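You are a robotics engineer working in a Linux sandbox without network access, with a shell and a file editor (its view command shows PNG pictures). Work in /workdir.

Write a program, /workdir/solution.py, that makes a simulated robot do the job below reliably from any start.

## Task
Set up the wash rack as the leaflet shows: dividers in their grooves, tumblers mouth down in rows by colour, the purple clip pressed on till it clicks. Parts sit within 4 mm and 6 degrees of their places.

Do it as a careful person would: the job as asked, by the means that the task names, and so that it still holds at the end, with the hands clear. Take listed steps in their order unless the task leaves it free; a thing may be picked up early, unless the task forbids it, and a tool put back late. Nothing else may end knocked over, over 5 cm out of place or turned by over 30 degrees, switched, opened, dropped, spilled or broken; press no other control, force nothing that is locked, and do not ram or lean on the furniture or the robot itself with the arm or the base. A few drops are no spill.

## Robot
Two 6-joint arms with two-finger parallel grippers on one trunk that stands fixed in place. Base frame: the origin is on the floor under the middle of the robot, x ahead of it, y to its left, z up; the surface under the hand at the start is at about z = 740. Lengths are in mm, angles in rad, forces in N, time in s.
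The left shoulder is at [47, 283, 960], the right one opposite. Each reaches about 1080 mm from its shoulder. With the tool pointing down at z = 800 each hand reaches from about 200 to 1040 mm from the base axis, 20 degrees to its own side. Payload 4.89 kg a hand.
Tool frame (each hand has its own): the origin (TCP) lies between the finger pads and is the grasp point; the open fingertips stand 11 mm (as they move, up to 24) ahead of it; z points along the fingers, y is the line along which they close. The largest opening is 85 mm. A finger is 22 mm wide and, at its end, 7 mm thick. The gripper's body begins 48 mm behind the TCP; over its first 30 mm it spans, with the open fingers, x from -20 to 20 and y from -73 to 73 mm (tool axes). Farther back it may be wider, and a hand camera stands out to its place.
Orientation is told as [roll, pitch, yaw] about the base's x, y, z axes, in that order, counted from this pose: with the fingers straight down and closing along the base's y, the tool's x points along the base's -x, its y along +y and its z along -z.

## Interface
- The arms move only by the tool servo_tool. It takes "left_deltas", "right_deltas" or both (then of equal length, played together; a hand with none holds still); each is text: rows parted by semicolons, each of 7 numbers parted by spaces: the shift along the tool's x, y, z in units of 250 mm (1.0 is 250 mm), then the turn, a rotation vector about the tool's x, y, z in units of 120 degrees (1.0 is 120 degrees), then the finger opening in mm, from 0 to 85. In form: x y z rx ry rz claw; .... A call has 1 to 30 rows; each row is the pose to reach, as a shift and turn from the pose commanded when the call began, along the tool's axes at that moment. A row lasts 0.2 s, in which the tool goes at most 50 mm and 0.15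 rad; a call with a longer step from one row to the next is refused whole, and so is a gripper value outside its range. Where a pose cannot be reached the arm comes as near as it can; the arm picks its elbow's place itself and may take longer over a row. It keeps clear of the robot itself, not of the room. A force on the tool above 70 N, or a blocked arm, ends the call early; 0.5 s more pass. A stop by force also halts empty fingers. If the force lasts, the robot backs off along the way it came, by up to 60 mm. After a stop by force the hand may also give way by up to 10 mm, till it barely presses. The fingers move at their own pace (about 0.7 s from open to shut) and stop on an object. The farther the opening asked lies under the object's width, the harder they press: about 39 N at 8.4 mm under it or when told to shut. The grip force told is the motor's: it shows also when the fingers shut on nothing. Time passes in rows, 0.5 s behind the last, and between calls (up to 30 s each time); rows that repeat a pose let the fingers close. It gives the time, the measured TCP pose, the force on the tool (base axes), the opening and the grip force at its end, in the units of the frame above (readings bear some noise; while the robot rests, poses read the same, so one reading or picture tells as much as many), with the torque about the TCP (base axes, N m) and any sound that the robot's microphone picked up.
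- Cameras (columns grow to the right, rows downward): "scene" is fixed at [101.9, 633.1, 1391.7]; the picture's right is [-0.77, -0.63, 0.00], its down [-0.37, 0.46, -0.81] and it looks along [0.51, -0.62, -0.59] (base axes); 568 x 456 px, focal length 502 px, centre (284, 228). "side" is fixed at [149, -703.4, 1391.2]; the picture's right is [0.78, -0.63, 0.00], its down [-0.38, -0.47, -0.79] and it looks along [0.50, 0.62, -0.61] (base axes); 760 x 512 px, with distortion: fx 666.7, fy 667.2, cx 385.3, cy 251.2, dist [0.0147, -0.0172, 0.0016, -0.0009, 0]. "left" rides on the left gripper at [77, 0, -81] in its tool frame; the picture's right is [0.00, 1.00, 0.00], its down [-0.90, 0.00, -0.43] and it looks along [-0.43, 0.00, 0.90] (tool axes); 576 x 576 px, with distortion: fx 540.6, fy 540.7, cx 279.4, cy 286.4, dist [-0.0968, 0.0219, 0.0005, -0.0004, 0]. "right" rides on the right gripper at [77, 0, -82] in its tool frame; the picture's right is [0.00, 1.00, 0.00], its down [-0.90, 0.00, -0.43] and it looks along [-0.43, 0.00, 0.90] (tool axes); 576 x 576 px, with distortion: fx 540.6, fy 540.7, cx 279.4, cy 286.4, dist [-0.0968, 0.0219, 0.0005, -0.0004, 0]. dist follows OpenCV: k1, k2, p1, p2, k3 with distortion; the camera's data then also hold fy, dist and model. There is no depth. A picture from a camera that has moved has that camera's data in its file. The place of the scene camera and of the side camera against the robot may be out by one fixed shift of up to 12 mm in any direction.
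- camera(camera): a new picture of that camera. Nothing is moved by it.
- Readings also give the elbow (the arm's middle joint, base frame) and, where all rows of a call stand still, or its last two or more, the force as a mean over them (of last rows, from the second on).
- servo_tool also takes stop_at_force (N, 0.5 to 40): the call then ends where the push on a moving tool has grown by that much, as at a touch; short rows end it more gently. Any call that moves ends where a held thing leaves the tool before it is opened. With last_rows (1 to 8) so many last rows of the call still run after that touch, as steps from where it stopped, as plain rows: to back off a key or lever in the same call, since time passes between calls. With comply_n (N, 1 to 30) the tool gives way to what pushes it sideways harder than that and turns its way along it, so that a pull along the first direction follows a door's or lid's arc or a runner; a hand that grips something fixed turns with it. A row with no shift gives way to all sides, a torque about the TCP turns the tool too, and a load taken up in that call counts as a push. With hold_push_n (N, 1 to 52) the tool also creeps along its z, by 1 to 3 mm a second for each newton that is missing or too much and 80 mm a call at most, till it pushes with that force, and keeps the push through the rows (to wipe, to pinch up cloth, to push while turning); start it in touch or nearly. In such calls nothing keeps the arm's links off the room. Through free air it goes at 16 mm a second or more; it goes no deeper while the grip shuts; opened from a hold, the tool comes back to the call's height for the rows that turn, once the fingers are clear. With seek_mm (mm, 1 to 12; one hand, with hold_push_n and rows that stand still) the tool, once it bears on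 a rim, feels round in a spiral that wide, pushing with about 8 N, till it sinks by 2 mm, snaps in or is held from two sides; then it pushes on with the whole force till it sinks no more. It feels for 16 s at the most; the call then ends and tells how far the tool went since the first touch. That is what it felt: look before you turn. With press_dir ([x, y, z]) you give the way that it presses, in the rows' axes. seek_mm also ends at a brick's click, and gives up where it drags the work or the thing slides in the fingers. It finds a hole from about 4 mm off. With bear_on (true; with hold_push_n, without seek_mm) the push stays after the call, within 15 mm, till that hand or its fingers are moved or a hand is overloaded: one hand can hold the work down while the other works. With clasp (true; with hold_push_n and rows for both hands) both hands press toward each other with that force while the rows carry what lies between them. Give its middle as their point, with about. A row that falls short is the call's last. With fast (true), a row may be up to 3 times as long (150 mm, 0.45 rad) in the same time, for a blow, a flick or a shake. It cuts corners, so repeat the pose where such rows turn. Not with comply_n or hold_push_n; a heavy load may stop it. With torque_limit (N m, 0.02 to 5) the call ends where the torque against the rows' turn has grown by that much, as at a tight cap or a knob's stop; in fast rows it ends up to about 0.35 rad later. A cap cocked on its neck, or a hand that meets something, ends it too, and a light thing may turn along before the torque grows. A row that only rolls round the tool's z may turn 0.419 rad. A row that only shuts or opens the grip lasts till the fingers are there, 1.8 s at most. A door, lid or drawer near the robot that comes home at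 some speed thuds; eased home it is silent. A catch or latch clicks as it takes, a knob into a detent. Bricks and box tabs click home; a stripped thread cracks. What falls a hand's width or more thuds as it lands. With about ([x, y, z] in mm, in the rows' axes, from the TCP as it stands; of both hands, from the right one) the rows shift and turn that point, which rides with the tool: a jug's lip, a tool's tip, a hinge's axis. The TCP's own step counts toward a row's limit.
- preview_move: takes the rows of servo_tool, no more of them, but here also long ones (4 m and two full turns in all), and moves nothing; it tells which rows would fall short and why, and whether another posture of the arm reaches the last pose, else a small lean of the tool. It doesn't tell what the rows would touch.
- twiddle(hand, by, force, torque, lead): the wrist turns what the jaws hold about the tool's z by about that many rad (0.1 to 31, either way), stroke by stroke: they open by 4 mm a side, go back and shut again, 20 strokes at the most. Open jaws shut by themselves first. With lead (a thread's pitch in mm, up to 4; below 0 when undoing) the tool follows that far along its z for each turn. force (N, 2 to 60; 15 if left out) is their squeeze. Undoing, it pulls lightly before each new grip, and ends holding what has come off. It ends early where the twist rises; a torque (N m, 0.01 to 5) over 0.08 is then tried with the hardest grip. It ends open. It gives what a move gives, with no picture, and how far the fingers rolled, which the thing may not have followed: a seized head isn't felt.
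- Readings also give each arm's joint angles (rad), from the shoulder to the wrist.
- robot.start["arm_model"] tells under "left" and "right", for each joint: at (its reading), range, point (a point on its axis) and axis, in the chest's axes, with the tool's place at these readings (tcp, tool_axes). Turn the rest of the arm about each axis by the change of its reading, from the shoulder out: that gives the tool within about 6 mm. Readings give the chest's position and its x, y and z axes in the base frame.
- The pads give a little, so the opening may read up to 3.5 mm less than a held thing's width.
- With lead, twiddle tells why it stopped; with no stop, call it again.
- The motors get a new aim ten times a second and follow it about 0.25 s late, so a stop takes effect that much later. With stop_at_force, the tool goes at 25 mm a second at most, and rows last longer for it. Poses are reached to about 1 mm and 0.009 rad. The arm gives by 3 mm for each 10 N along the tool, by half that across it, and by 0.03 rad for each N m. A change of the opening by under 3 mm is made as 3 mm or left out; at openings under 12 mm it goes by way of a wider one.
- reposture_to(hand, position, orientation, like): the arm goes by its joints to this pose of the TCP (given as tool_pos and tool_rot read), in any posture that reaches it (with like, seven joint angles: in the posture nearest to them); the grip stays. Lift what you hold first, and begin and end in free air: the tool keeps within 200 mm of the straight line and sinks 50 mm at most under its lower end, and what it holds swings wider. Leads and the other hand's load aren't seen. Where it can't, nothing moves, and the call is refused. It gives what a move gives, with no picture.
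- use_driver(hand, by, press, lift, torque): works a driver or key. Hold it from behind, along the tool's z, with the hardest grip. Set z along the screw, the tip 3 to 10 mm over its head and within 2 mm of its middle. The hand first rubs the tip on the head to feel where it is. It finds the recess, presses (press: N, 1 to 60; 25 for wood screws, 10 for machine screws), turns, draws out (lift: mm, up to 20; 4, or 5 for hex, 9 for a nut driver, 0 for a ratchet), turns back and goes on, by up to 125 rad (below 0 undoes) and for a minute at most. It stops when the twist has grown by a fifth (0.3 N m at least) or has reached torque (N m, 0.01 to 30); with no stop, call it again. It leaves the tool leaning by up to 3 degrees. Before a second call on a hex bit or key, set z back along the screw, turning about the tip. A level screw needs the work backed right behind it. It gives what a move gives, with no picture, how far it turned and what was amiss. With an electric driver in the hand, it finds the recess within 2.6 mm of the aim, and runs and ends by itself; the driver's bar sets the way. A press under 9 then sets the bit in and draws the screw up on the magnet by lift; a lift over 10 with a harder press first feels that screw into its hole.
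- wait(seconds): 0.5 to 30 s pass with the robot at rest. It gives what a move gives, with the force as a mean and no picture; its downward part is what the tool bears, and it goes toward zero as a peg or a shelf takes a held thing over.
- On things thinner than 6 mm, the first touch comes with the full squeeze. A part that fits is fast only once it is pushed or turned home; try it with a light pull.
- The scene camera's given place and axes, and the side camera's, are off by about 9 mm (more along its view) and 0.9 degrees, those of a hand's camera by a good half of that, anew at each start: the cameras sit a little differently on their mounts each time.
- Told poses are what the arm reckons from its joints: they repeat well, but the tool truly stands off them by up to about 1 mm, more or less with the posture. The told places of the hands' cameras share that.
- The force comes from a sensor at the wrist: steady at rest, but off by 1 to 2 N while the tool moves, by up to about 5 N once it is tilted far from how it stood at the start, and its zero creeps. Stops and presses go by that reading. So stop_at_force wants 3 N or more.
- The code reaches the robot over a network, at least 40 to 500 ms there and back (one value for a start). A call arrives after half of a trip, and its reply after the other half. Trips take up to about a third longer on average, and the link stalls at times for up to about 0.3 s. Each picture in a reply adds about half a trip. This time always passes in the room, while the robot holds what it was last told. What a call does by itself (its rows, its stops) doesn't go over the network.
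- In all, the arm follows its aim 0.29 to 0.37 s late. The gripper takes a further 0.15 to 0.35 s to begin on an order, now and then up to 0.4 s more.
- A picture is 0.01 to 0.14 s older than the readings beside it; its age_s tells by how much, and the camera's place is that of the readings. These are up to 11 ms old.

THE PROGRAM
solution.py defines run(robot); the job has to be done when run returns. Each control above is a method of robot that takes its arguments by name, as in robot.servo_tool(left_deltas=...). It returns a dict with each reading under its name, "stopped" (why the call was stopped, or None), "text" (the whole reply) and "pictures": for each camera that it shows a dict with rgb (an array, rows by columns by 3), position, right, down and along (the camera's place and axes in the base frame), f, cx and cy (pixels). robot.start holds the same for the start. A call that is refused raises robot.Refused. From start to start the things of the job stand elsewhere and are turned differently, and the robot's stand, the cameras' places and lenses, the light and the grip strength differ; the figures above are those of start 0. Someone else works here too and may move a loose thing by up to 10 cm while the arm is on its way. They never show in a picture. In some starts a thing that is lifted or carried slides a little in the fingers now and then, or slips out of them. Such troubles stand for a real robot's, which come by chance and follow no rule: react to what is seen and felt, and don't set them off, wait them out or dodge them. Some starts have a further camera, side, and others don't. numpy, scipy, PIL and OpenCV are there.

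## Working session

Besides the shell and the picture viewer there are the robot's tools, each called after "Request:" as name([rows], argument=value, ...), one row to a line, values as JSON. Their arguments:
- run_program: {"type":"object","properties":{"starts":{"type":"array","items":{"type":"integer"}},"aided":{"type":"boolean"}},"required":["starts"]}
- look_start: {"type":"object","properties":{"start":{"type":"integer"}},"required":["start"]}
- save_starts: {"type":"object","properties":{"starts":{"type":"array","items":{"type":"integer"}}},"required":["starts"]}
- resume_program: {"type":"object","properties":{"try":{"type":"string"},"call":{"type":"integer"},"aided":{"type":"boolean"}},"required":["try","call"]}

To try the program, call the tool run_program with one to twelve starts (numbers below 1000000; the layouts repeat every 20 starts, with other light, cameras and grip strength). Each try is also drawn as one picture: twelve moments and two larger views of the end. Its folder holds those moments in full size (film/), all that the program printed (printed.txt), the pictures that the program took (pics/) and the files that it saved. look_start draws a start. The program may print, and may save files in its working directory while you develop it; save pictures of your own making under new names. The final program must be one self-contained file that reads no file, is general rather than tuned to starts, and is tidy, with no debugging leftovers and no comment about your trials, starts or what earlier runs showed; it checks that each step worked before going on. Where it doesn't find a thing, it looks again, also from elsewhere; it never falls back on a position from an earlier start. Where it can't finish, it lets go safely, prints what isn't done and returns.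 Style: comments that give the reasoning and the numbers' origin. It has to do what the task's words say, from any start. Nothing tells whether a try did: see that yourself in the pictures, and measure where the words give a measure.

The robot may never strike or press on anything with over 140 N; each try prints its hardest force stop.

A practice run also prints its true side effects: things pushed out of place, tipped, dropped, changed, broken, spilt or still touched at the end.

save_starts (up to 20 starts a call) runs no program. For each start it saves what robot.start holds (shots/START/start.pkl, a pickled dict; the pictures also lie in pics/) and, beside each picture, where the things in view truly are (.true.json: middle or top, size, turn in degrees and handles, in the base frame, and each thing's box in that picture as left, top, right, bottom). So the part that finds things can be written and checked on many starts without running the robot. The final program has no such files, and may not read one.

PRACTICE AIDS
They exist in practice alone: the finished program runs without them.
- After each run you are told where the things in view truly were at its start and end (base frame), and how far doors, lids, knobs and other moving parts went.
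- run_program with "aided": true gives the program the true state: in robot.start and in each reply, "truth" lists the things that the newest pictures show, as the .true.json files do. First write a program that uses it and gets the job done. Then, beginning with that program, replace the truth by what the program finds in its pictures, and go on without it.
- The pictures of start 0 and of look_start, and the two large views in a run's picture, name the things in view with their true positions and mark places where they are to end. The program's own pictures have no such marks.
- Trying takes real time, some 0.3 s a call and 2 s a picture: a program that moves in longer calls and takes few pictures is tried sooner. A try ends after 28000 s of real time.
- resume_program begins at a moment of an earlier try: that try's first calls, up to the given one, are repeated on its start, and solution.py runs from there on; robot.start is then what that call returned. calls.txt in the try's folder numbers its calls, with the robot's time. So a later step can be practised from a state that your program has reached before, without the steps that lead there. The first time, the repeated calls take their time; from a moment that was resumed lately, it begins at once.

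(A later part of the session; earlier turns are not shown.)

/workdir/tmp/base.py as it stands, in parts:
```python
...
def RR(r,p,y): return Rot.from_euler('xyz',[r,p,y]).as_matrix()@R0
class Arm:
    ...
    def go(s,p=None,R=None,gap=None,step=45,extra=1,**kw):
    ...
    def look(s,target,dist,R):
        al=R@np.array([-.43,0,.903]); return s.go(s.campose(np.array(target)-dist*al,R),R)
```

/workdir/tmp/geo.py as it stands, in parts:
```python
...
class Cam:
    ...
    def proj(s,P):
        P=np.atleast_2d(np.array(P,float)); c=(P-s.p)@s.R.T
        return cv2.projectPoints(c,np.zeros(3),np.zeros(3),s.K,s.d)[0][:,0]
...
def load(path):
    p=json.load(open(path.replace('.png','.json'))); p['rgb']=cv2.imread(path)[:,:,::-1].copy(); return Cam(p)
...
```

Request:
run_program(starts=[0])

```text
start 0: the program ran to its end; ended at 16 s after 15 calls; force stops 0; side effects: none; picture: runs/004_start0/film.png
truly, at the start (base frame, mm): 
truly, at the end (base frame, mm): 
time_s: 2.0
left_tool_pos: [701.1, 63.7, 1078.2]
left_tool_rot: [0.004, -0.499, -0.171]
left_force: [1.3, -0.3, -0.3]
left_ft_torque: [0.02, 0.19, -0.03]
left_finger_gap: 85.0
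left_grasp_force: 0.1
left_joint angles: [0.353, 0.356, 0.0, 1.513, 2.361, 1.66, 0.161]
left_elbow: [196.1, 362.1, 1358.1]
right_tool_pos: [647.6, -442.5, 1049.4]
right_tool_rot: [0.0, 0.0, -0.002]
right_force: [0.0, 0.1, 0.2]
right_ft_torque: [-0.01, 0.0, 0.0]
right_finger_gap: 85.0
right_grasp_force: 0.1
right_joint angles: [-0.269, 0.213, 0.0, 1.574, 1.787, 1.571, -0.267]
right_elbow: [147.9, -436.9, 1375.1]
left joints allow a turn about the tool's z of: [3.142, -2.793]
chest position: [-0.0, 0.0, 960.0]
chest axes: [[1.0, -0.0001, 0.0], [0.0001, 1.0, 0.0], [0.0, 0.0, 1.0]] [] 0.6042861938476562
[ 915.4  170.6 1001. ] [0.002, -0.499, -0.171]
[ 899.7   80.8 1001.3] [-0.007, -0.506, -0.167]
[ 883.9   -7.8 1001.1] [0.0, -0.499, -0.169]
[ 869.5  -95.1 1000.5] [0.0, -0.499, -0.169]
[800.4 -58.4 894.8] [-0.001, -0.501, -0.169]
[841.6  45.6 927.1] [-0.001, -0.499, -0.169]
[838.7 158.8 894.9] [-0.001, -0.499, -0.169]
time_s: 16.0
left_tool_pos: [838.7, 158.8, 894.9]
left_tool_rot: [-0.001, -0.499, -0.169]
left_force: [1.6, -0.1, -0.5]
left_ft_torque: [0.03, 0.2, -0.04]
left_finger_gap: 85.0
left_grasp_force: 0.1
left_joint angles: [0.157, 0.724, 0.0, 1.44, 2.663, 1.564, -0.01]
left_elbow: [336.9, 368.8, 1278.0]
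right_tool_pos: [648.0, -442.4, 1049.3]
right_tool_rot: [0.0, 0.0, 0.0]
right_force: [-0.2, 0.4, -0.2]
right_ft_torque: [-0.05, -0.03, -0.01]
right_finger_gap: 85.0
right_grasp_force: 0.1
right_joint angles: [-0.267, 0.213, 0.0, 1.573, 1.787, 1.571, -0.267]
right_elbow: [149.1, -437.1, 1375.1]
left joints allow a turn about the tool's z of: [2.967, -2.967]
chest position: [-0.0, 0.0, 960.0]
chest axes: [[1.0, 0.0001, 0.0], [-0.0001, 1.0, 0.0001], [0.0, -0.0001, 1.0]]
```

```bash
cd /workdir; ls runs/004_start0 runs/004_start0/pics; cat runs/004_start0/calls.txt | cut -c1-150; cat > tmp/mm.py <<'E'
import sys,cv2,numpy as np,glob
# mm.py out cols scale rot files...
out,cols,sc,rot=sys.argv[1],int(sys.argv[2]),float(sys.argv[3]),int(sys.argv[4]); fs=sys.argv[5:]
ims=[]
for f in fs:
    im=cv2.imread(f)
    if rot: im=im[::-1,::-1]
    im=cv2.resize(im,(int(576*sc),int(576*sc)),interpolation=cv2.INTER_CUBIC if sc>1 else cv2.INTER_AREA).copy()
    cv2.putText(im,f.split('/')[-1][:-4],(5,18),0,.6,(0,0,255),2); ims.append(im)
while len(ims)%cols: ims.append(ims[0]*0)
cv2.imwrite(out,np.vstack([np.hstack(ims[i:i+cols]) for i in range(0,len(ims),cols)]))
E
python3 tmp/mm.py tmp/a.png 2 1.5 1 $(ls runs/004_start0/pics/*left.png | tail -7 | head -4);python3 tmp/mm.py tmp/b.png 2 1.5 1 $(ls runs/004_start0/pics/*left.png | tail -3)
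```

```text
runs/004_start0:
calls.txt
film
film.png
pics
printed.txt
solution.py

runs/004_start0/pics:
000_left.json
000_left.png
000_right.json
000_right.png
000_scene.json
000_scene.png
000_side.json
000_side.png
003_left.json
003_left.png
006_left.json
006_left.png
008_left.json
008_left.png
010_left.json
010_left.png
013_left.json
013_left.png
015_left.json
015_left.png
017_left.json
017_left.png
1 2.0 s servo_tool
2 4.3 s servo_tool
3 4.6 s camera
4 6.4 s servo_tool
5 6.6 s camera
6 8.2 s servo_tool
7 8.4 s camera
8 10.0 s servo_tool
9 10.2 s camera
10 12.0 s servo_tool
11 12.2 s camera
12 14.0 s servo_tool
13 14.2 s camera
14 16.0 s servo_tool
15 16.2 s camera
```

View /workdir/tmp/a.png

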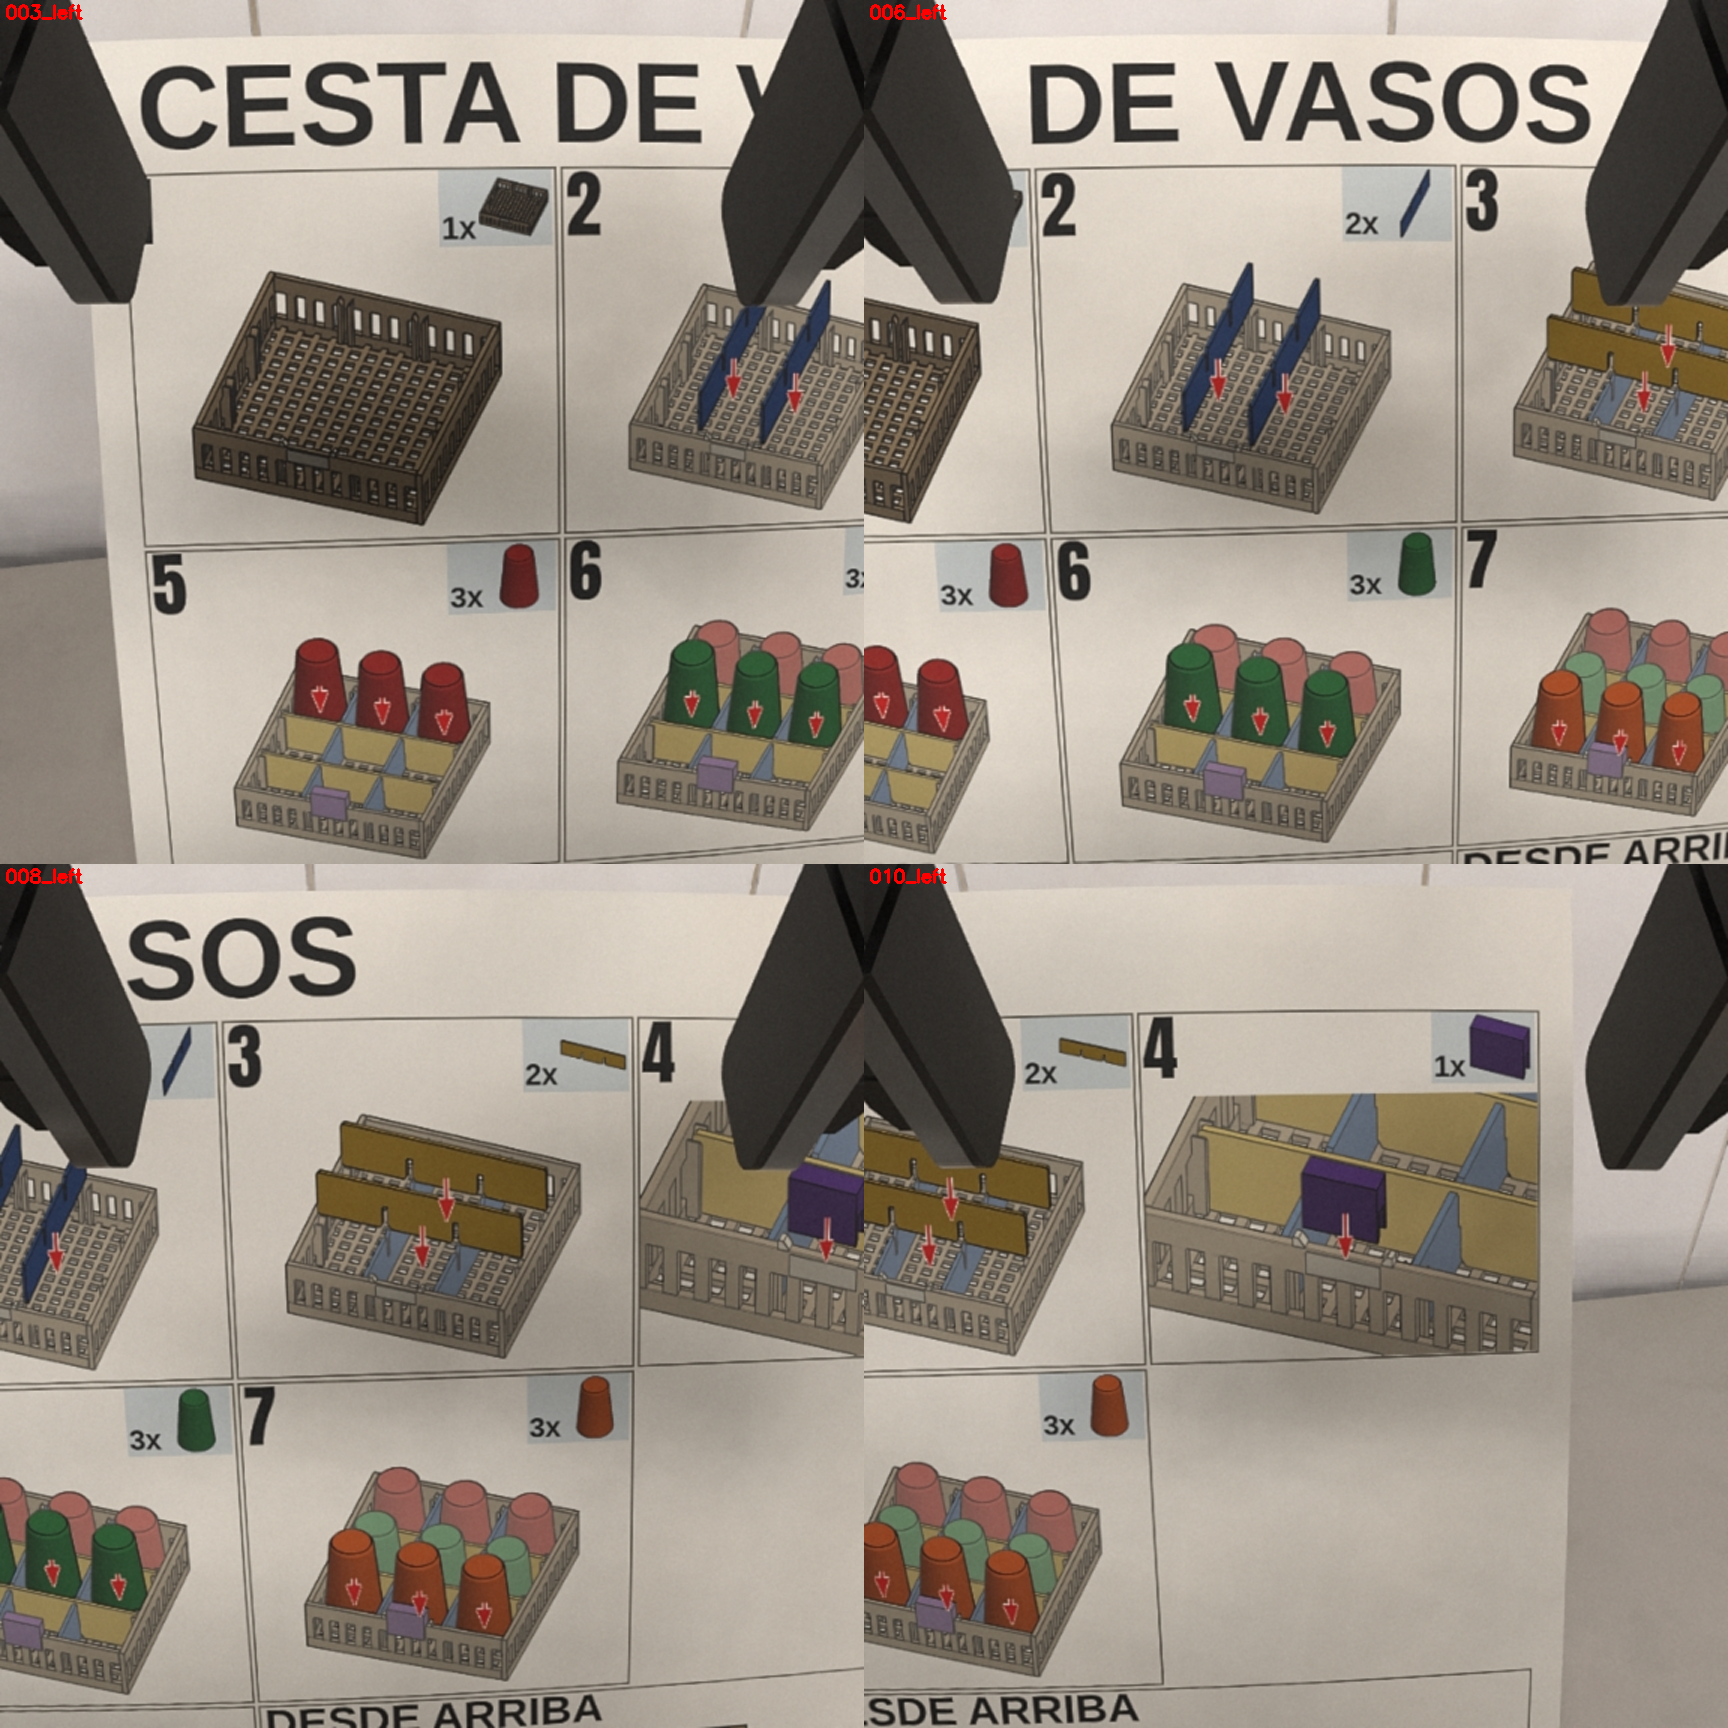

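View /workdir/tmp/b.png

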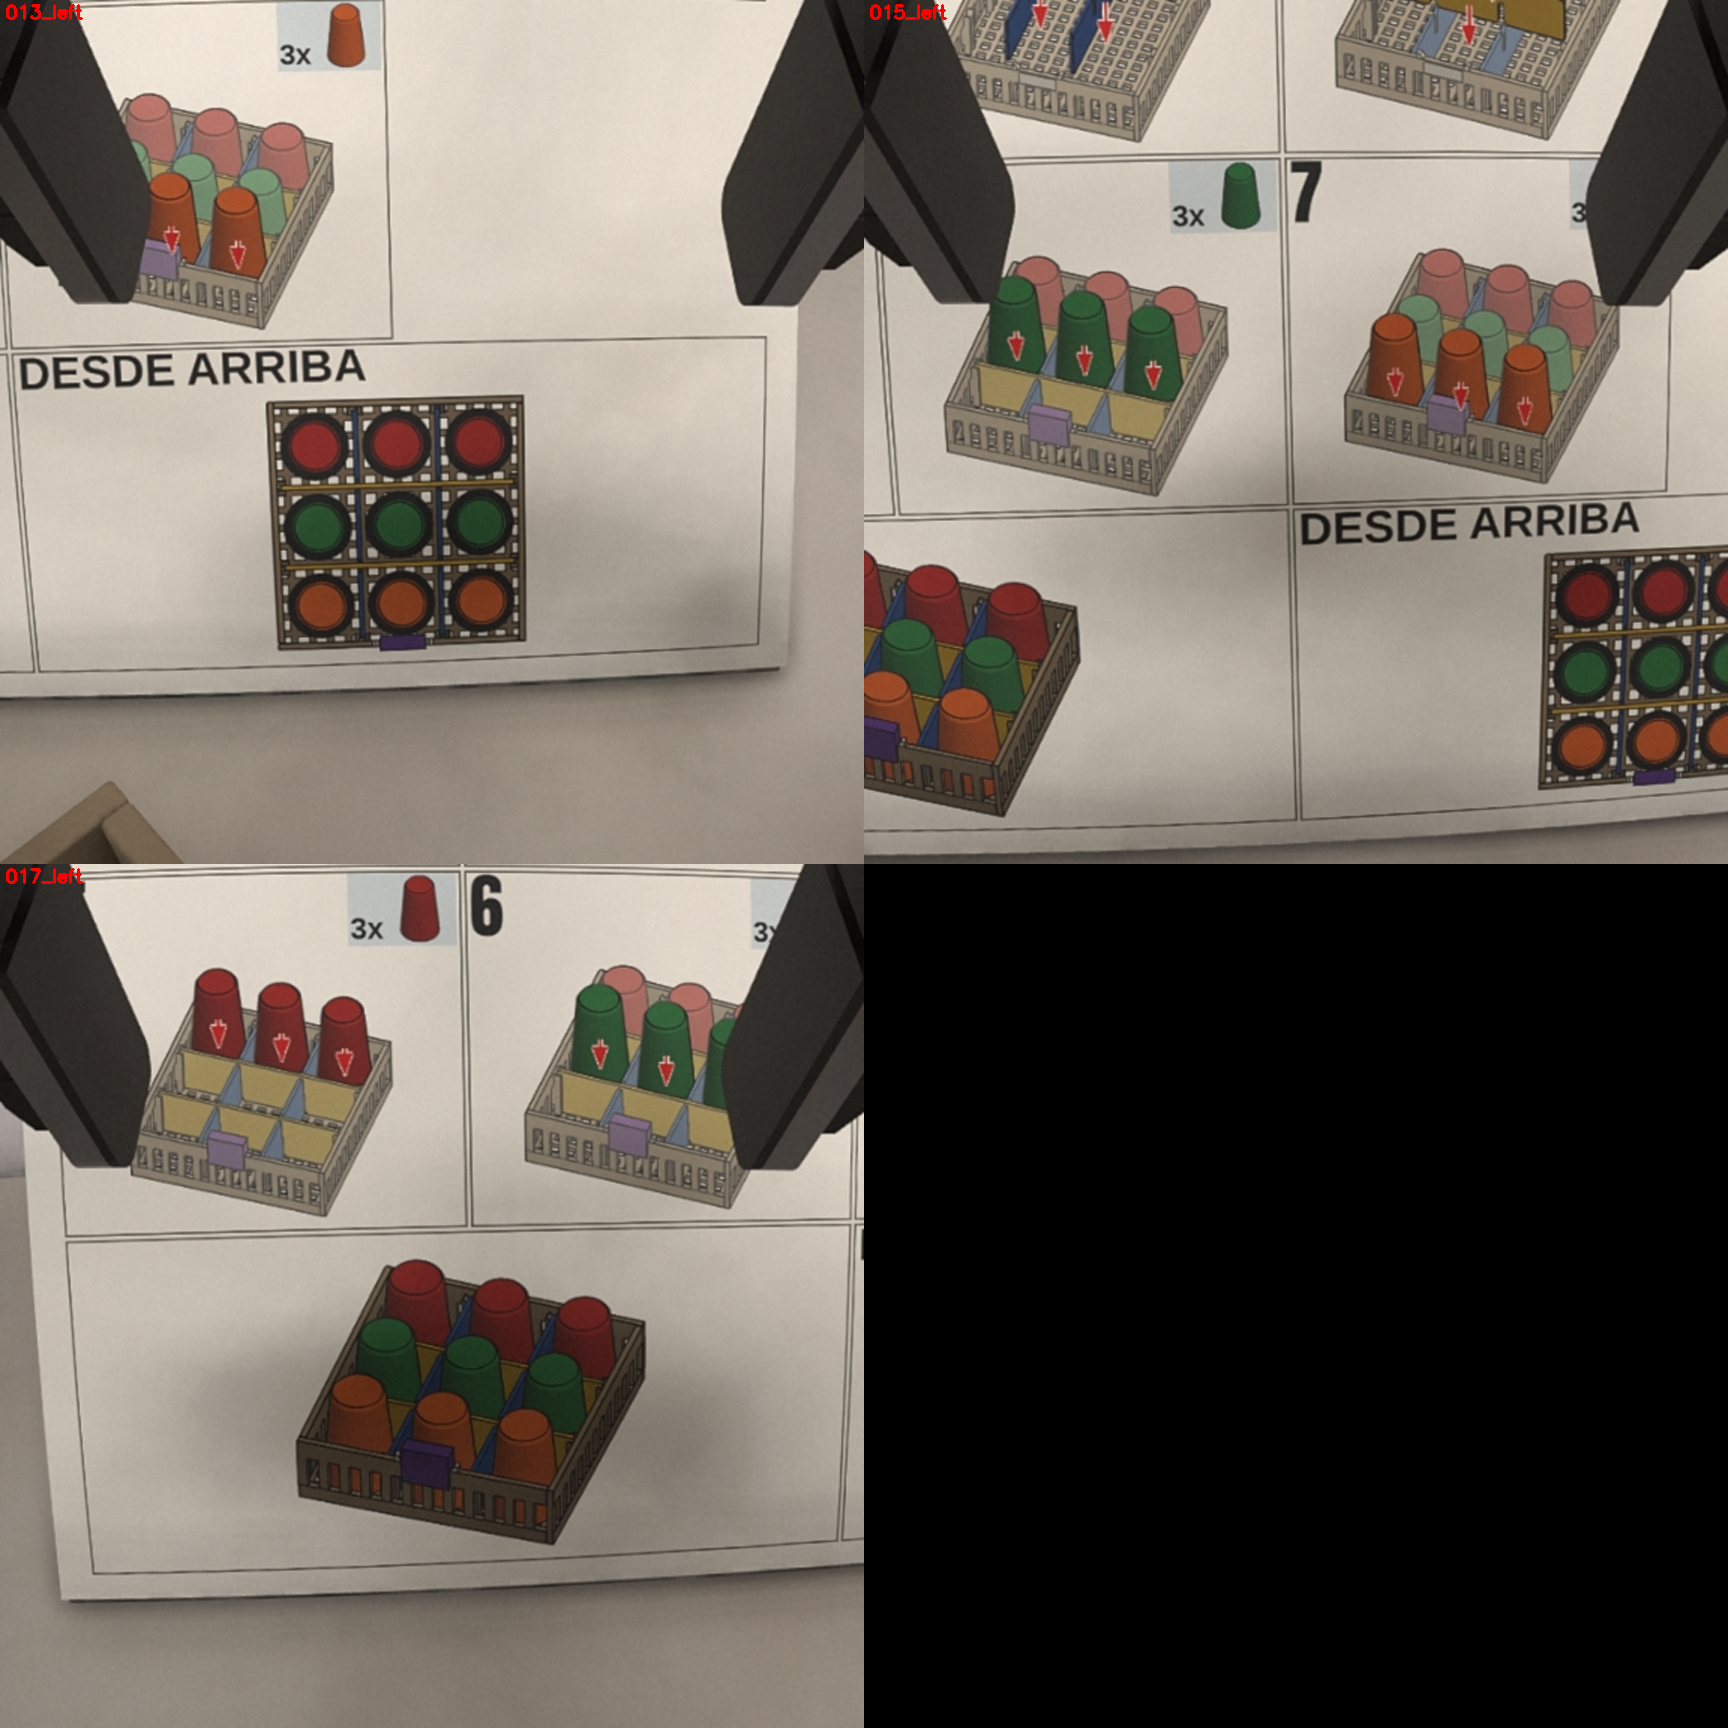

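```bash
cd /workdir; cat tmp/base.py > solution.py; cat >> solution.py <<'E'
def run(robot):
    L=Arm(robot,'left',robot.start)
    out=[]
    def shot(t,d,yaw,pitch=0.):
        R=Rot.from_euler('z',yaw).as_matrix()@RR(0,pitch,0)
        r=L.look(t,d,R); c=robot.camera(camera='left'); print(len(out),L.p,r['left_tool_rot'],r['left_joint angles'])
        out.append((r,c['pictures']['left']))
    C=(628,16,760)
    for y in (-2.4,-1.6,-0.87,0,0.7,1.5,2.27):
        shot(C,340,y)
    shot(C,330,0.7,0.44)
    shot(C,330,-0.87,0.44)
    # clip seat
    shot((694,-66,780),190,-0.87)
    shot((694,-66,780),190,0.7)
    shot((694,-66,780),190,2.27,-0.4)
    shot((694,-66,780),190,0.7,0.44)
    shot((560,-55,780),190,0.7,0.44)
    L.go(L.p+[0,0,100])
    K=(535,262,750)
    shot(K,220,0,0.0)
    shot(K,170,0,0.0)
    shot(K,170,1.57,-0.4)
    shot(K,170,0,-0.5)
    L.go(L.p+[0,0,100])
    shot(K,170,-1.57,-0.0)
    L.go(L.p+[0,0,100])
    D=(680,330,770)
    shot(D,330,0.22)
    shot(D,300,1.79,-0.3)
    shot(D,300,-1.35,-0.3)
    pickle.dump(out,open('views.pkl','wb'))
E
```

```text
(no output)
```

Request:
run_program(starts=[0])

```text
start 0: the program ran to its end; ended at 79 s after 47 calls; force stops 0; side effects: none; picture: runs/005_start0/film.png
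truly, at the start (base frame, mm): 
truly, at the end (base frame, mm): 
0 [678.9  62.7 985.3] [-0.002, 0.002, -2.405] [0.335, 0.55, 0.0, 1.267, 1.815, 1.573, -2.068]
1 [630.2  85.  985.8] [0.002, -0.001, -1.594] [0.326, 0.421, 0.0, 1.463, 1.885, 1.571, -1.267]
2 [583.3  69.2 985.7] [-0.002, 0.003, -0.869] [0.377, 0.353, 0.0, 1.559, 1.908, 1.571, -0.492]
3 [558.8  15.9 985.4] [0.0, -0.004, -0.003] [0.471, 0.377, 0.0, 1.525, 1.906, 1.571, 0.468]
4 [574.7 -28.5 985.1] [0.002, 0.003, 0.7] [0.518, 0.473, 0.0, 1.384, 1.855, 1.569, 1.218]
5 [623.1 -53.4 986.3] [-0.002, 0.007, 1.499] [0.513, 0.597, 0.0, 1.189, 1.791, 1.566, 2.012]
6 [672.2 -36.2 985.6] [0.0, -0.002, 2.274] [0.464, 0.674, 0.0, 1.061, 1.733, 1.571, 2.738]
7 [654.2  37.4 983.6] [-0.003, 0.434, 0.698] [0.258, 0.627, 0.0, 1.138, 1.504, 1.216, 0.911]
8 [649.5  -9.8 983.4] [-0.003, 0.443, -0.874] [0.497, 0.916, 0.0, 0.593, 1.093, 1.726, -0.344]
9 [690.8 -61.9 870.5] [-0.003, 0.002, -0.873] [0.482, 0.833, 0.0, 1.086, 1.915, 1.567, -0.391]
10 [691.2 -69.1 869.9] [0.0, -0.004, 0.707] [0.492, 0.843, 0.0, 1.068, 1.913, 1.574, 1.197]
11 [713.2 -91.5 862.7] [0.045, -0.337, 2.003] [0.545, 1.353, 0.0, 0.042, 1.087, 1.719, 2.58]
12 [720.1 -43.7 863.2] [-0.004, 0.436, 0.698] [0.333, 0.967, 0.0, 0.85, 1.585, 1.197, 0.99]
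13 [586.  -32.7 864.6] [0.007, 0.438, 0.703] [0.382, 0.67, 0.0, 1.398, 1.847, 1.19, 1.042]
14 [516.8 261.1 866.5] [-0.002, 0.002, 0.0] [0.052, 0.188, 0.0, 2.138, 2.325, 1.569, 0.052]
15 [539.7 262.5 821.9] [-0.002, 0.002, 0.0] [0.047, 0.321, 0.0, 2.119, 2.436, 1.569, 0.047]
16 [535.2 237.3 818.3] [-0.005, -0.4, 1.573] [0.281, 0.424, 0.0, 2.0, 2.311, 1.955, 1.874]
17 [504.1 262.1 815.2] [0.003, -0.499, -0.002] [0.073, 0.358, 0.0, 2.519, 3.374, 1.609, 0.065]
18 [535.4 257.7 821.8] [-0.003, -0.005, -1.575] [0.056, 0.316, 0.0, 2.126, 2.438, 1.566, -1.518]
19 [616.8 316.  986.4] [-0.004, -0.004, 0.225] [-0.056, 0.204, 0.0, 1.754, 1.962, 1.567, 0.169]
20 [701.8 226.4 935.7] [0.002, -0.305, 1.789] [0.192, 0.572, 0.0, 1.358, 1.805, 1.848, 1.998]
21 [657.5 433.7 934.4] [0.0, -0.304, -1.358] [-0.374, 0.316, 0.0, 1.772, 2.039, 1.271, -1.738]
```

```bash
cd /workdir; ls runs/005_start0 runs/005_start0/*.pkl; cat > tmp/v.py <<'E'
import sys,pickle,cv2,numpy as np
# v.py pkl out cols scale idx...
V=pickle.load(open(sys.argv[1],'rb')); out,cols,sc=sys.argv[2],int(sys.argv[3]),float(sys.argv[4])
ims=[]
for i in map(int,sys.argv[5:]):
    im=V[i][1]['rgb'][:,:,::-1]
    im=cv2.resize(im,None,fx=sc,fy=sc,interpolation=cv2.INTER_CUBIC if sc>1 else cv2.INTER_AREA).copy()
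    cv2.putText(im,str(i),(5,18),0,.6,(0,0,255),2); ims.append(im)
while len(ims)%cols: ims.append(ims[0]*0)
cv2.imwrite(out,np.vstack([np.hstack(ims[i:i+cols]) for i in range(0,len(ims),cols)]))
E
P=$(find runs/005_start0 -name views.pkl); echo $P; python3 tmp/v.py $P tmp/a.png 3 1 2 4 7 9 10 11;python3 tmp/v.py $P tmp/b.png 3 1 15 16 17 19 20 21
```

```text
runs/005_start0/views.pkl

runs/005_start0:
calls.txt
film
film.png
pics
printed.txt
solution.py
views.pkl
runs/005_start0/views.pkl
```

View /workdir/tmp/a.png

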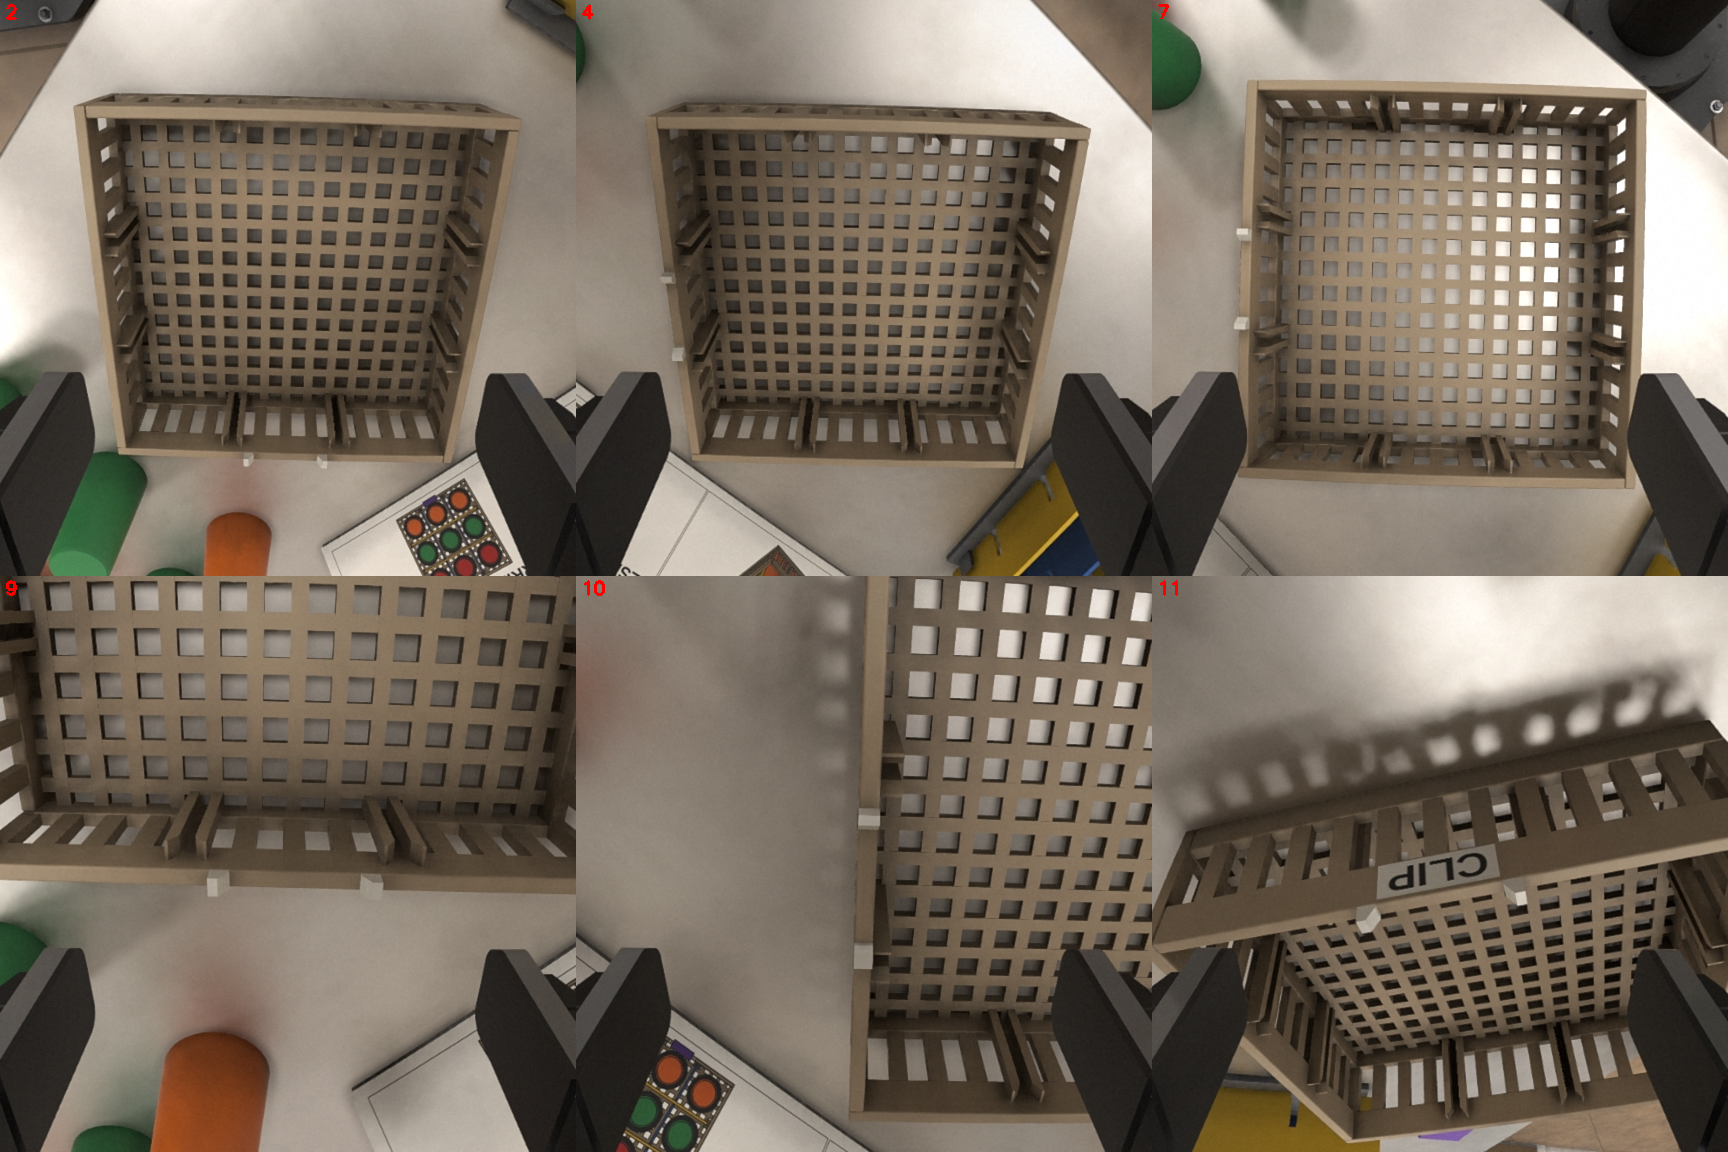

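View /workdir/tmp/b.png

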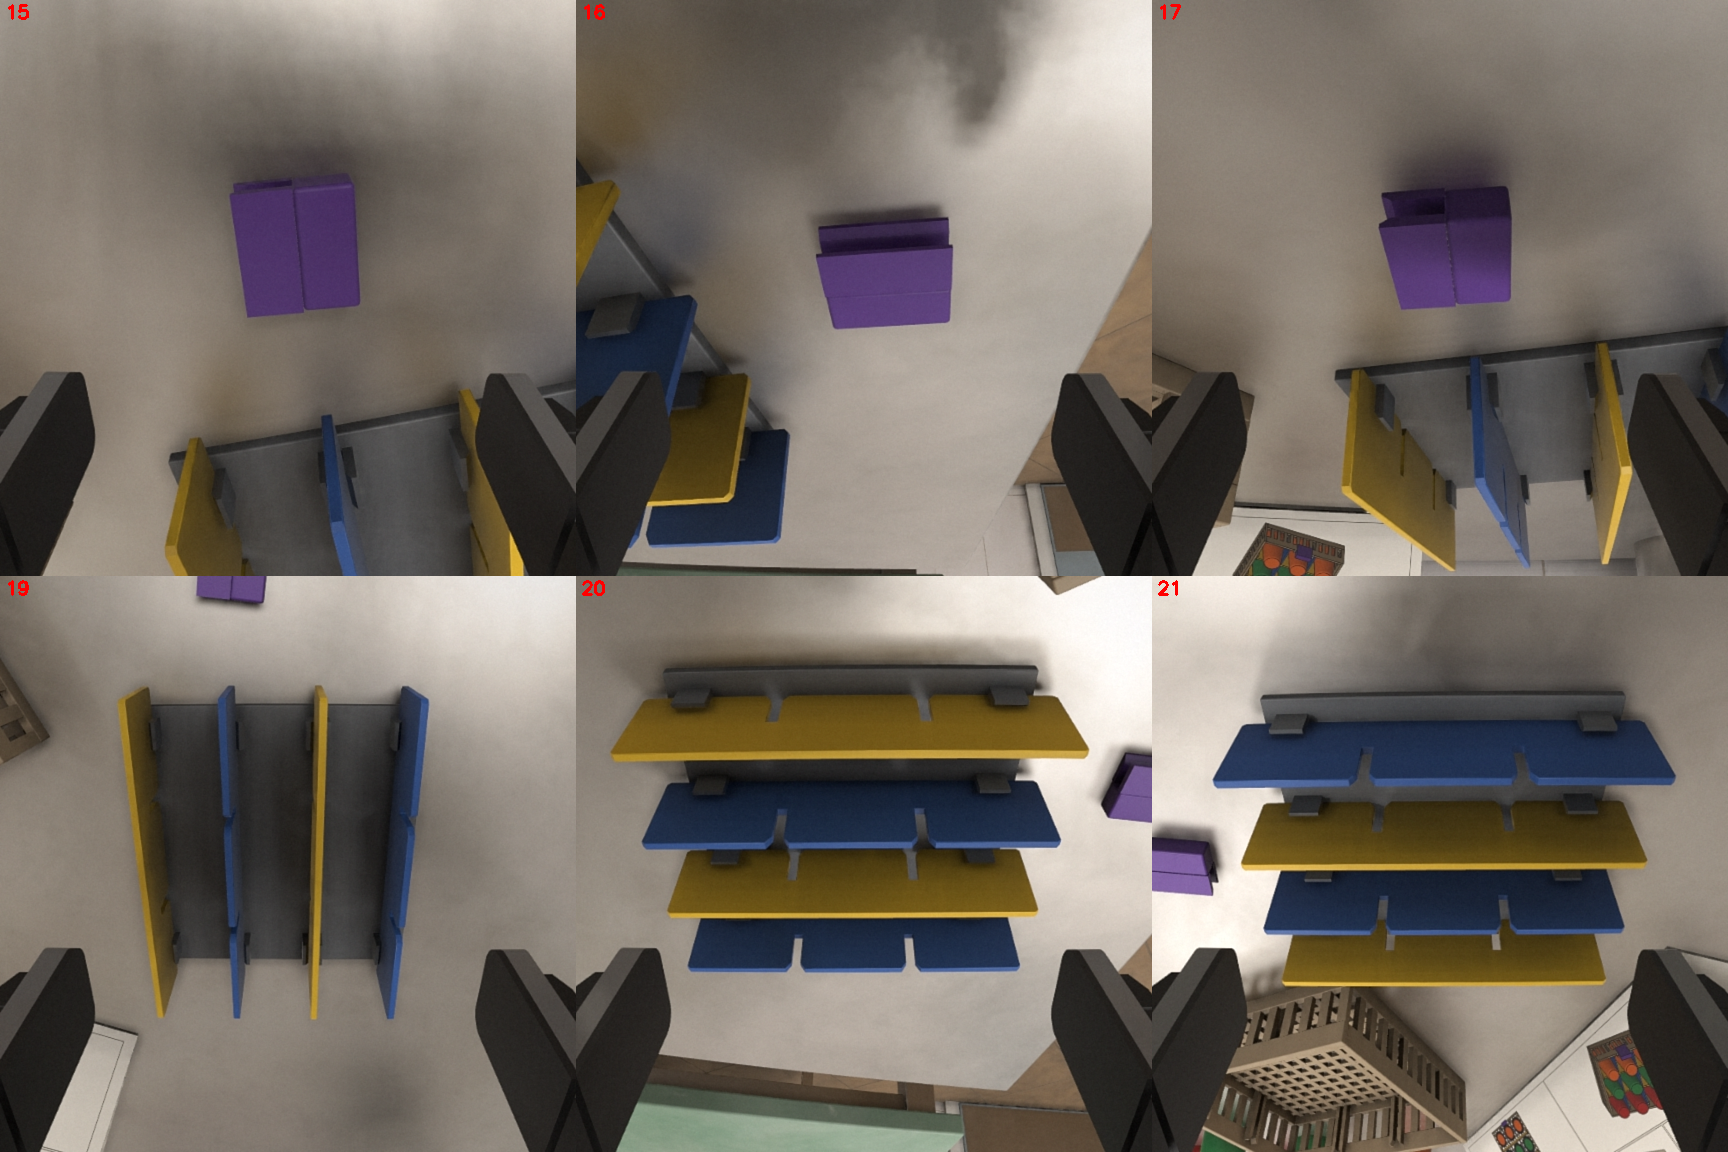

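```bash
cd /workdir/tmp; cat > cal0.py <<'E'
from geo import *
from scipy.optimize import least_squares
from scipy.spatial.transform import Rotation as Rot
from scipy.ndimage import map_coordinates, gaussian_filter
np.set_printoptions(precision=2,suppress=True,linewidth=160)
V=pickle.load(open('../runs/005_start0/views.pkl','rb'))
def cam(i,he):
    c=Cam(V[i][1]); c.p=c.p+c.R.T@he[:3]; c.R=Rot.from_rotvec(he[3:]*1e-3).as_matrix()@c.R; return c
def W(q,P):
    P=np.atleast_2d(P); return P@Rot.from_euler('z',q[2]).as_matrix().T+[q[0],q[1],q[3]]
if __name__=='__main__':
    # rack frame: +x toward the clip wall
    obs={2:[(74,106),(520,118),(452,462),(118,453)],4:[(72,116),(514,127),(446,467),(117,460)],7:[(95,81),(494,89),(482,488),(86,477)]}
    S={2:[(-1,-1),(-1,1),(1,1),(1,-1)],4:[(1,-1),(-1,-1),(-1,1),(1,1)],7:[(1,-1),(-1,-1),(-1,1),(1,1)]}
    def res(x):
        return np.concatenate([(cam(i,x[6:]).proj(W(x,np.c_[np.array(S[i])*x[4:6],np.zeros(4)]))-obs[i]).ravel() for i in obs]+[x[6:9]/5,x[9:]/9])
    x=least_squares(res,np.r_[628,16,-.87,790,105,105,np.zeros(6)]).x; print(x,res(x))
    # edge refinement
    ids=[0,1,2,3,4,5,6,7,8]
    G={i:gaussian_filter(V[i][1]['rgb'].astype(float).mean(2),.6) for i in ids}
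    x=np.r_[x,5.5]
    for it in range(4):
        M=[]
        for i in ids:
            c=cam(i,x[6:12]); cl=(c.p-[x[0],x[1],x[3]])@Rot.from_euler('z',x[2]).as_matrix()
            for ax in (0,1):
              for sg in (-1,1):
                for inner in (0,1):
                    h=x[4+ax]-inner*x[12]
                    sil=(cl[ax]*sg<h) if not inner else (cl[ax]*sg>h)
                    if not sil: continue
                    t=np.linspace(-95,95,60); P=np.zeros((60,3));P[:,ax]=sg*h;P[:,1-ax]=t; N=np.zeros(3);N[ax]=sg
                    u=c.proj(W(x,P)); T=np.zeros(3);T[1-ax]=1; tt=c.proj(W(x,P+T))-u; n=np.c_[tt[:,1],-tt[:,0]]; n/=np.linalg.norm(n,axis=1)[:,None]
                    r=3 if it<2 else 2
                    s=np.arange(-r,r+.01,.1); pts=u[:,None]+n[:,None]*s[None,:,None]
                    pr=map_coordinates(G[i],[pts[...,1],pts[...,0]],order=3); g=np.abs(np.gradient(pr,axis=1)); k=g.argmax(1)
                    ok=(k>0)&(k<len(s)-1)&(g.max(1)>.8)&(u.min(1)>5)&(u.max(1)<570)&~((u[:,1]>365)&((u[:,0]<100)|(u[:,0]>470)))
                    if ok.sum(): M.append((i,ax,sg,inner,t[ok],(u+n*s[k][:,None])[ok],n[ok]))
        def res(x):
            o=[]
            for i,ax,sg,inner,t,u,n in M:
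                P=np.zeros((len(t),3));P[:,ax]=sg*(x[4+ax]-inner*x[12]);P[:,1-ax]=t
                o.append(((cam(i,x[6:12]).proj(W(x,P))-u)*n).sum(1))
            return np.concatenate(o)
        x=least_squares(res,x,loss='soft_l1',f_scale=.3).x; print(x,np.median(abs(res(x))),len(res(x)))
    r=res(x);k=0
    for m in M: print(m[:4],round(float(np.median(r[k:k+len(m[4])])),2),end=' | '); k+=len(m[4])
    np.save('x0.npy',x)
E
python3 cal0.py
```

```text
[627.91  19.33  -0.9  800.09 108.74 109.05  -0.27   4.5    1.1   -5.51   9.14   0.11] [-0.4  -0.37  0.87  0.39 -1.08 -0.43  0.62  0.16 -1.62  0.    0.12  0.16  0.49  0.09  0.12  0.15  1.31 -0.57 -1.19  0.61  0.39 -0.07  0.46 -0.09 -0.05  0.9
  0.22 -0.61  1.02  0.01]
[628.1   19.61  -0.89 802.29 111.69 111.74  -0.51   4.13  -7.32  -2.58   7.59   6.69   6.17] 0.18569578699497427 1724
[628.1   19.59  -0.89 802.23 111.57 111.61  -0.28   4.17  -6.94  -2.73   8.25   5.47   6.17] 0.1974005502958388 1722
[628.1   19.59  -0.89 802.22 111.52 111.56  -0.32   4.17  -6.79  -2.74   8.15   5.45   6.16] 0.19769582497744062 1710
[628.1   19.59  -0.89 802.23 111.54 111.58  -0.36   4.16  -6.85  -2.72   8.03   5.68   6.16] 0.19816991727561237 1709
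(0, 0, -1, 0) -0.2 | (0, 0, 1, 0) 0.09 | (0, 1, -1, 0) 0.2 | (0, 1, 1, 1) -0.0 | (1, 0, -1, 0) -0.01 | (1, 0, -1, 1) -0.0 | (1, 0, 1, 0) -0.2 | (1, 1, -1, 0) -0.4 | (1, 1, 1, 0) -0.3 | (2, 0, -1, 1) 0.15 | (2, 0, 1, 0) 0.1 | (2, 1, -1, 0) -0.05 | (2, 1, 1, 0) -0.0 | (3, 0, -1, 0) 0.4 | (3, 0, 1, 0) 0.2 | (3, 1, -1, 1) -0.3 | (3, 1, 1, 0) 0.4 | (4, 0, -1, 0) 0.4 | (4, 0, 1, 0) 0.4 | (4, 1, -1, 1) 0.4 | (4, 1, 1, 0) 0.2 | (5, 0, -1, 0) 0.0 | (5, 0, 1, 0) -0.7 | (5, 0, 1, 1) -0.1 | (5, 1, -1, 0) -0.1 | (5, 1, 1, 0) 0.0 | (6, 0, -1, 0) 0.0 | (6, 0, 1, 1) 0.2 | (6, 1, -1, 0) 0.2 | (6, 1, 1, 0) 0.2 | (7, 0, -1, 0) -0.1 | (7, 0, 1, 0) -0.6 | (7, 1, -1, 0) -0.1 | (7, 1, 1, 0) -0.31 | (8, 0, -1, 0) -0.1 | (8, 0, 1, 0) -0.1 | (8, 1, -1, 0) 0.0 | (8, 1, 1, 0) 0.1 | 
```

```bash
cd /workdir/tmp; sed -i 's/ids=\[0,1,2,3,4,5,6,7,8\]/ids=list(range(14))+[21]/; s/r=3 if it<2 else 2/r=5 if it<2 else 3 if it<4 else 2/; s/for it in range(4)/for it in range(7)/' cal0.py; python3 cal0.py | tail -3; cat > o.py <<'E'
from cal0 import *
x=np.load('x0.npy')
def plane(i,O,U,Vv,w,h,s,q=x):
    c=cam(i,x[6:12]); a,b=np.meshgrid((np.arange(int(w*s))+.5)/s-w/2,(np.arange(int(h*s))+.5)/s-h/2)
    P=np.array(O)+a.reshape(-1,1)*U+b.reshape(-1,1)*Vv
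    uv=c.proj(W(q,P)).reshape(*a.shape,2).astype(np.float32)
    im=cv2.remap(c.rgb,uv[...,0],uv[...,1],cv2.INTER_CUBIC)[:,:,::-1].copy()
    im=(255*(im/255.)**.7).astype(np.uint8)
    for t in range(-200,201,10):
        k=int((t+w/2)*s); cv2.line(im,(k,0),(k,8),(0,0,255)); cv2.putText(im,str(t),(k-8,20),0,.35,(0,0,255))
        k=int((t+h/2)*s); cv2.line(im,(0,k),(8,k),(0,0,255)); cv2.putText(im,str(t),(10,k+4),0,.35,(0,0,255))
    return im
if __name__=='__main__':
    X,Y,Z=np.eye(3)
    a=plane(9,(x[4]-6,0,-25),Y,-Z,120,80,7)
    b=plane(11,(x[4],0,-25),Y,-Z,120,80,7)
    c=plane(9,(x[4]-13,0,-25),Y,-Z,120,80,7)
    d=plane(12,(x[4]-20,0,0),Y,X,120,80,7)
    cv2.imwrite('a.png',np.vstack([np.hstack([a,b]),np.hstack([c,d])]))
E
python3 o.py
```

```text
[628.07  19.53  -0.89 801.7  108.9  108.99  -0.17   3.35   0.84  -0.46   8.59   3.98   5.78] 0.29009168805860125 2112
[628.07  19.53  -0.89 801.7  108.9  108.99  -0.17   3.36   0.83  -0.48   8.58   3.96   5.78] 0.29727665655430463 2111
(0, 0, -1, 0) -0.3 | (0, 0, 1, 0) 0.0 | (0, 1, -1, 0) 0.1 | (0, 1, 1, 1) -0.0 | (1, 0, -1, 0) -0.4 | (1, 0, -1, 1) 0.1 | (1, 0, 1, 0) -0.1 | (1, 1, -1, 0) -0.5 | (1, 1, 1, 0) -0.5 | (2, 0, -1, 1) -0.0 | (2, 0, 1, 0) 0.1 | (2, 1, -1, 0) -0.1 | (2, 1, 1, 0) 0.1 | (3, 0, -1, 0) 0.2 | (3, 0, 1, 0) 0.2 | (3, 1, -1, 1) -0.4 | (3, 1, 1, 0) 0.0 | (4, 0, -1, 0) 0.4 | (4, 0, 1, 0) 0.4 | (4, 1, -1, 1) 0.5 | (4, 1, 1, 0) 0.3 | (5, 0, -1, 0) 0.1 | (5, 0, 1, 0) -0.05 | (5, 0, 1, 1) -0.1 | (5, 1, -1, 0) 0.2 | (5, 1, 1, 0) 0.15 | (6, 0, -1, 0) -0.1 | (6, 0, 1, 1) 0.3 | (6, 1, -1, 0) 0.1 | (6, 1, 1, 0) 0.25 | (7, 0, -1, 0) 0.2 | (7, 0, 1, 0) -0.7 | (7, 1, -1, 0) -0.4 | (7, 1, 1, 0) -0.3 | (8, 0, -1, 0) 0.1 | (8, 0, 1, 0) -0.3 | (8, 1, -1, 0) -0.2 | (8, 1, 1, 0) 0.4 | (9, 0, 1, 0) 0.0 | (10, 0, 1, 1) 0.7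 | (10, 1, 1, 0) -0.21 | (11, 0, -1, 0) -0.8 | (11, 0, 1, 1) -0.61 | (11, 1, 1, 0) -0.4 | (12, 0, 1, 0) 0.1 | (12, 0, 1, 1) -0.4 | (13, 1, -1, 0) 0.19 | (21, 0, -1, 1) 0.19 | (21, 1, 1, 1) -0.2 | 
```

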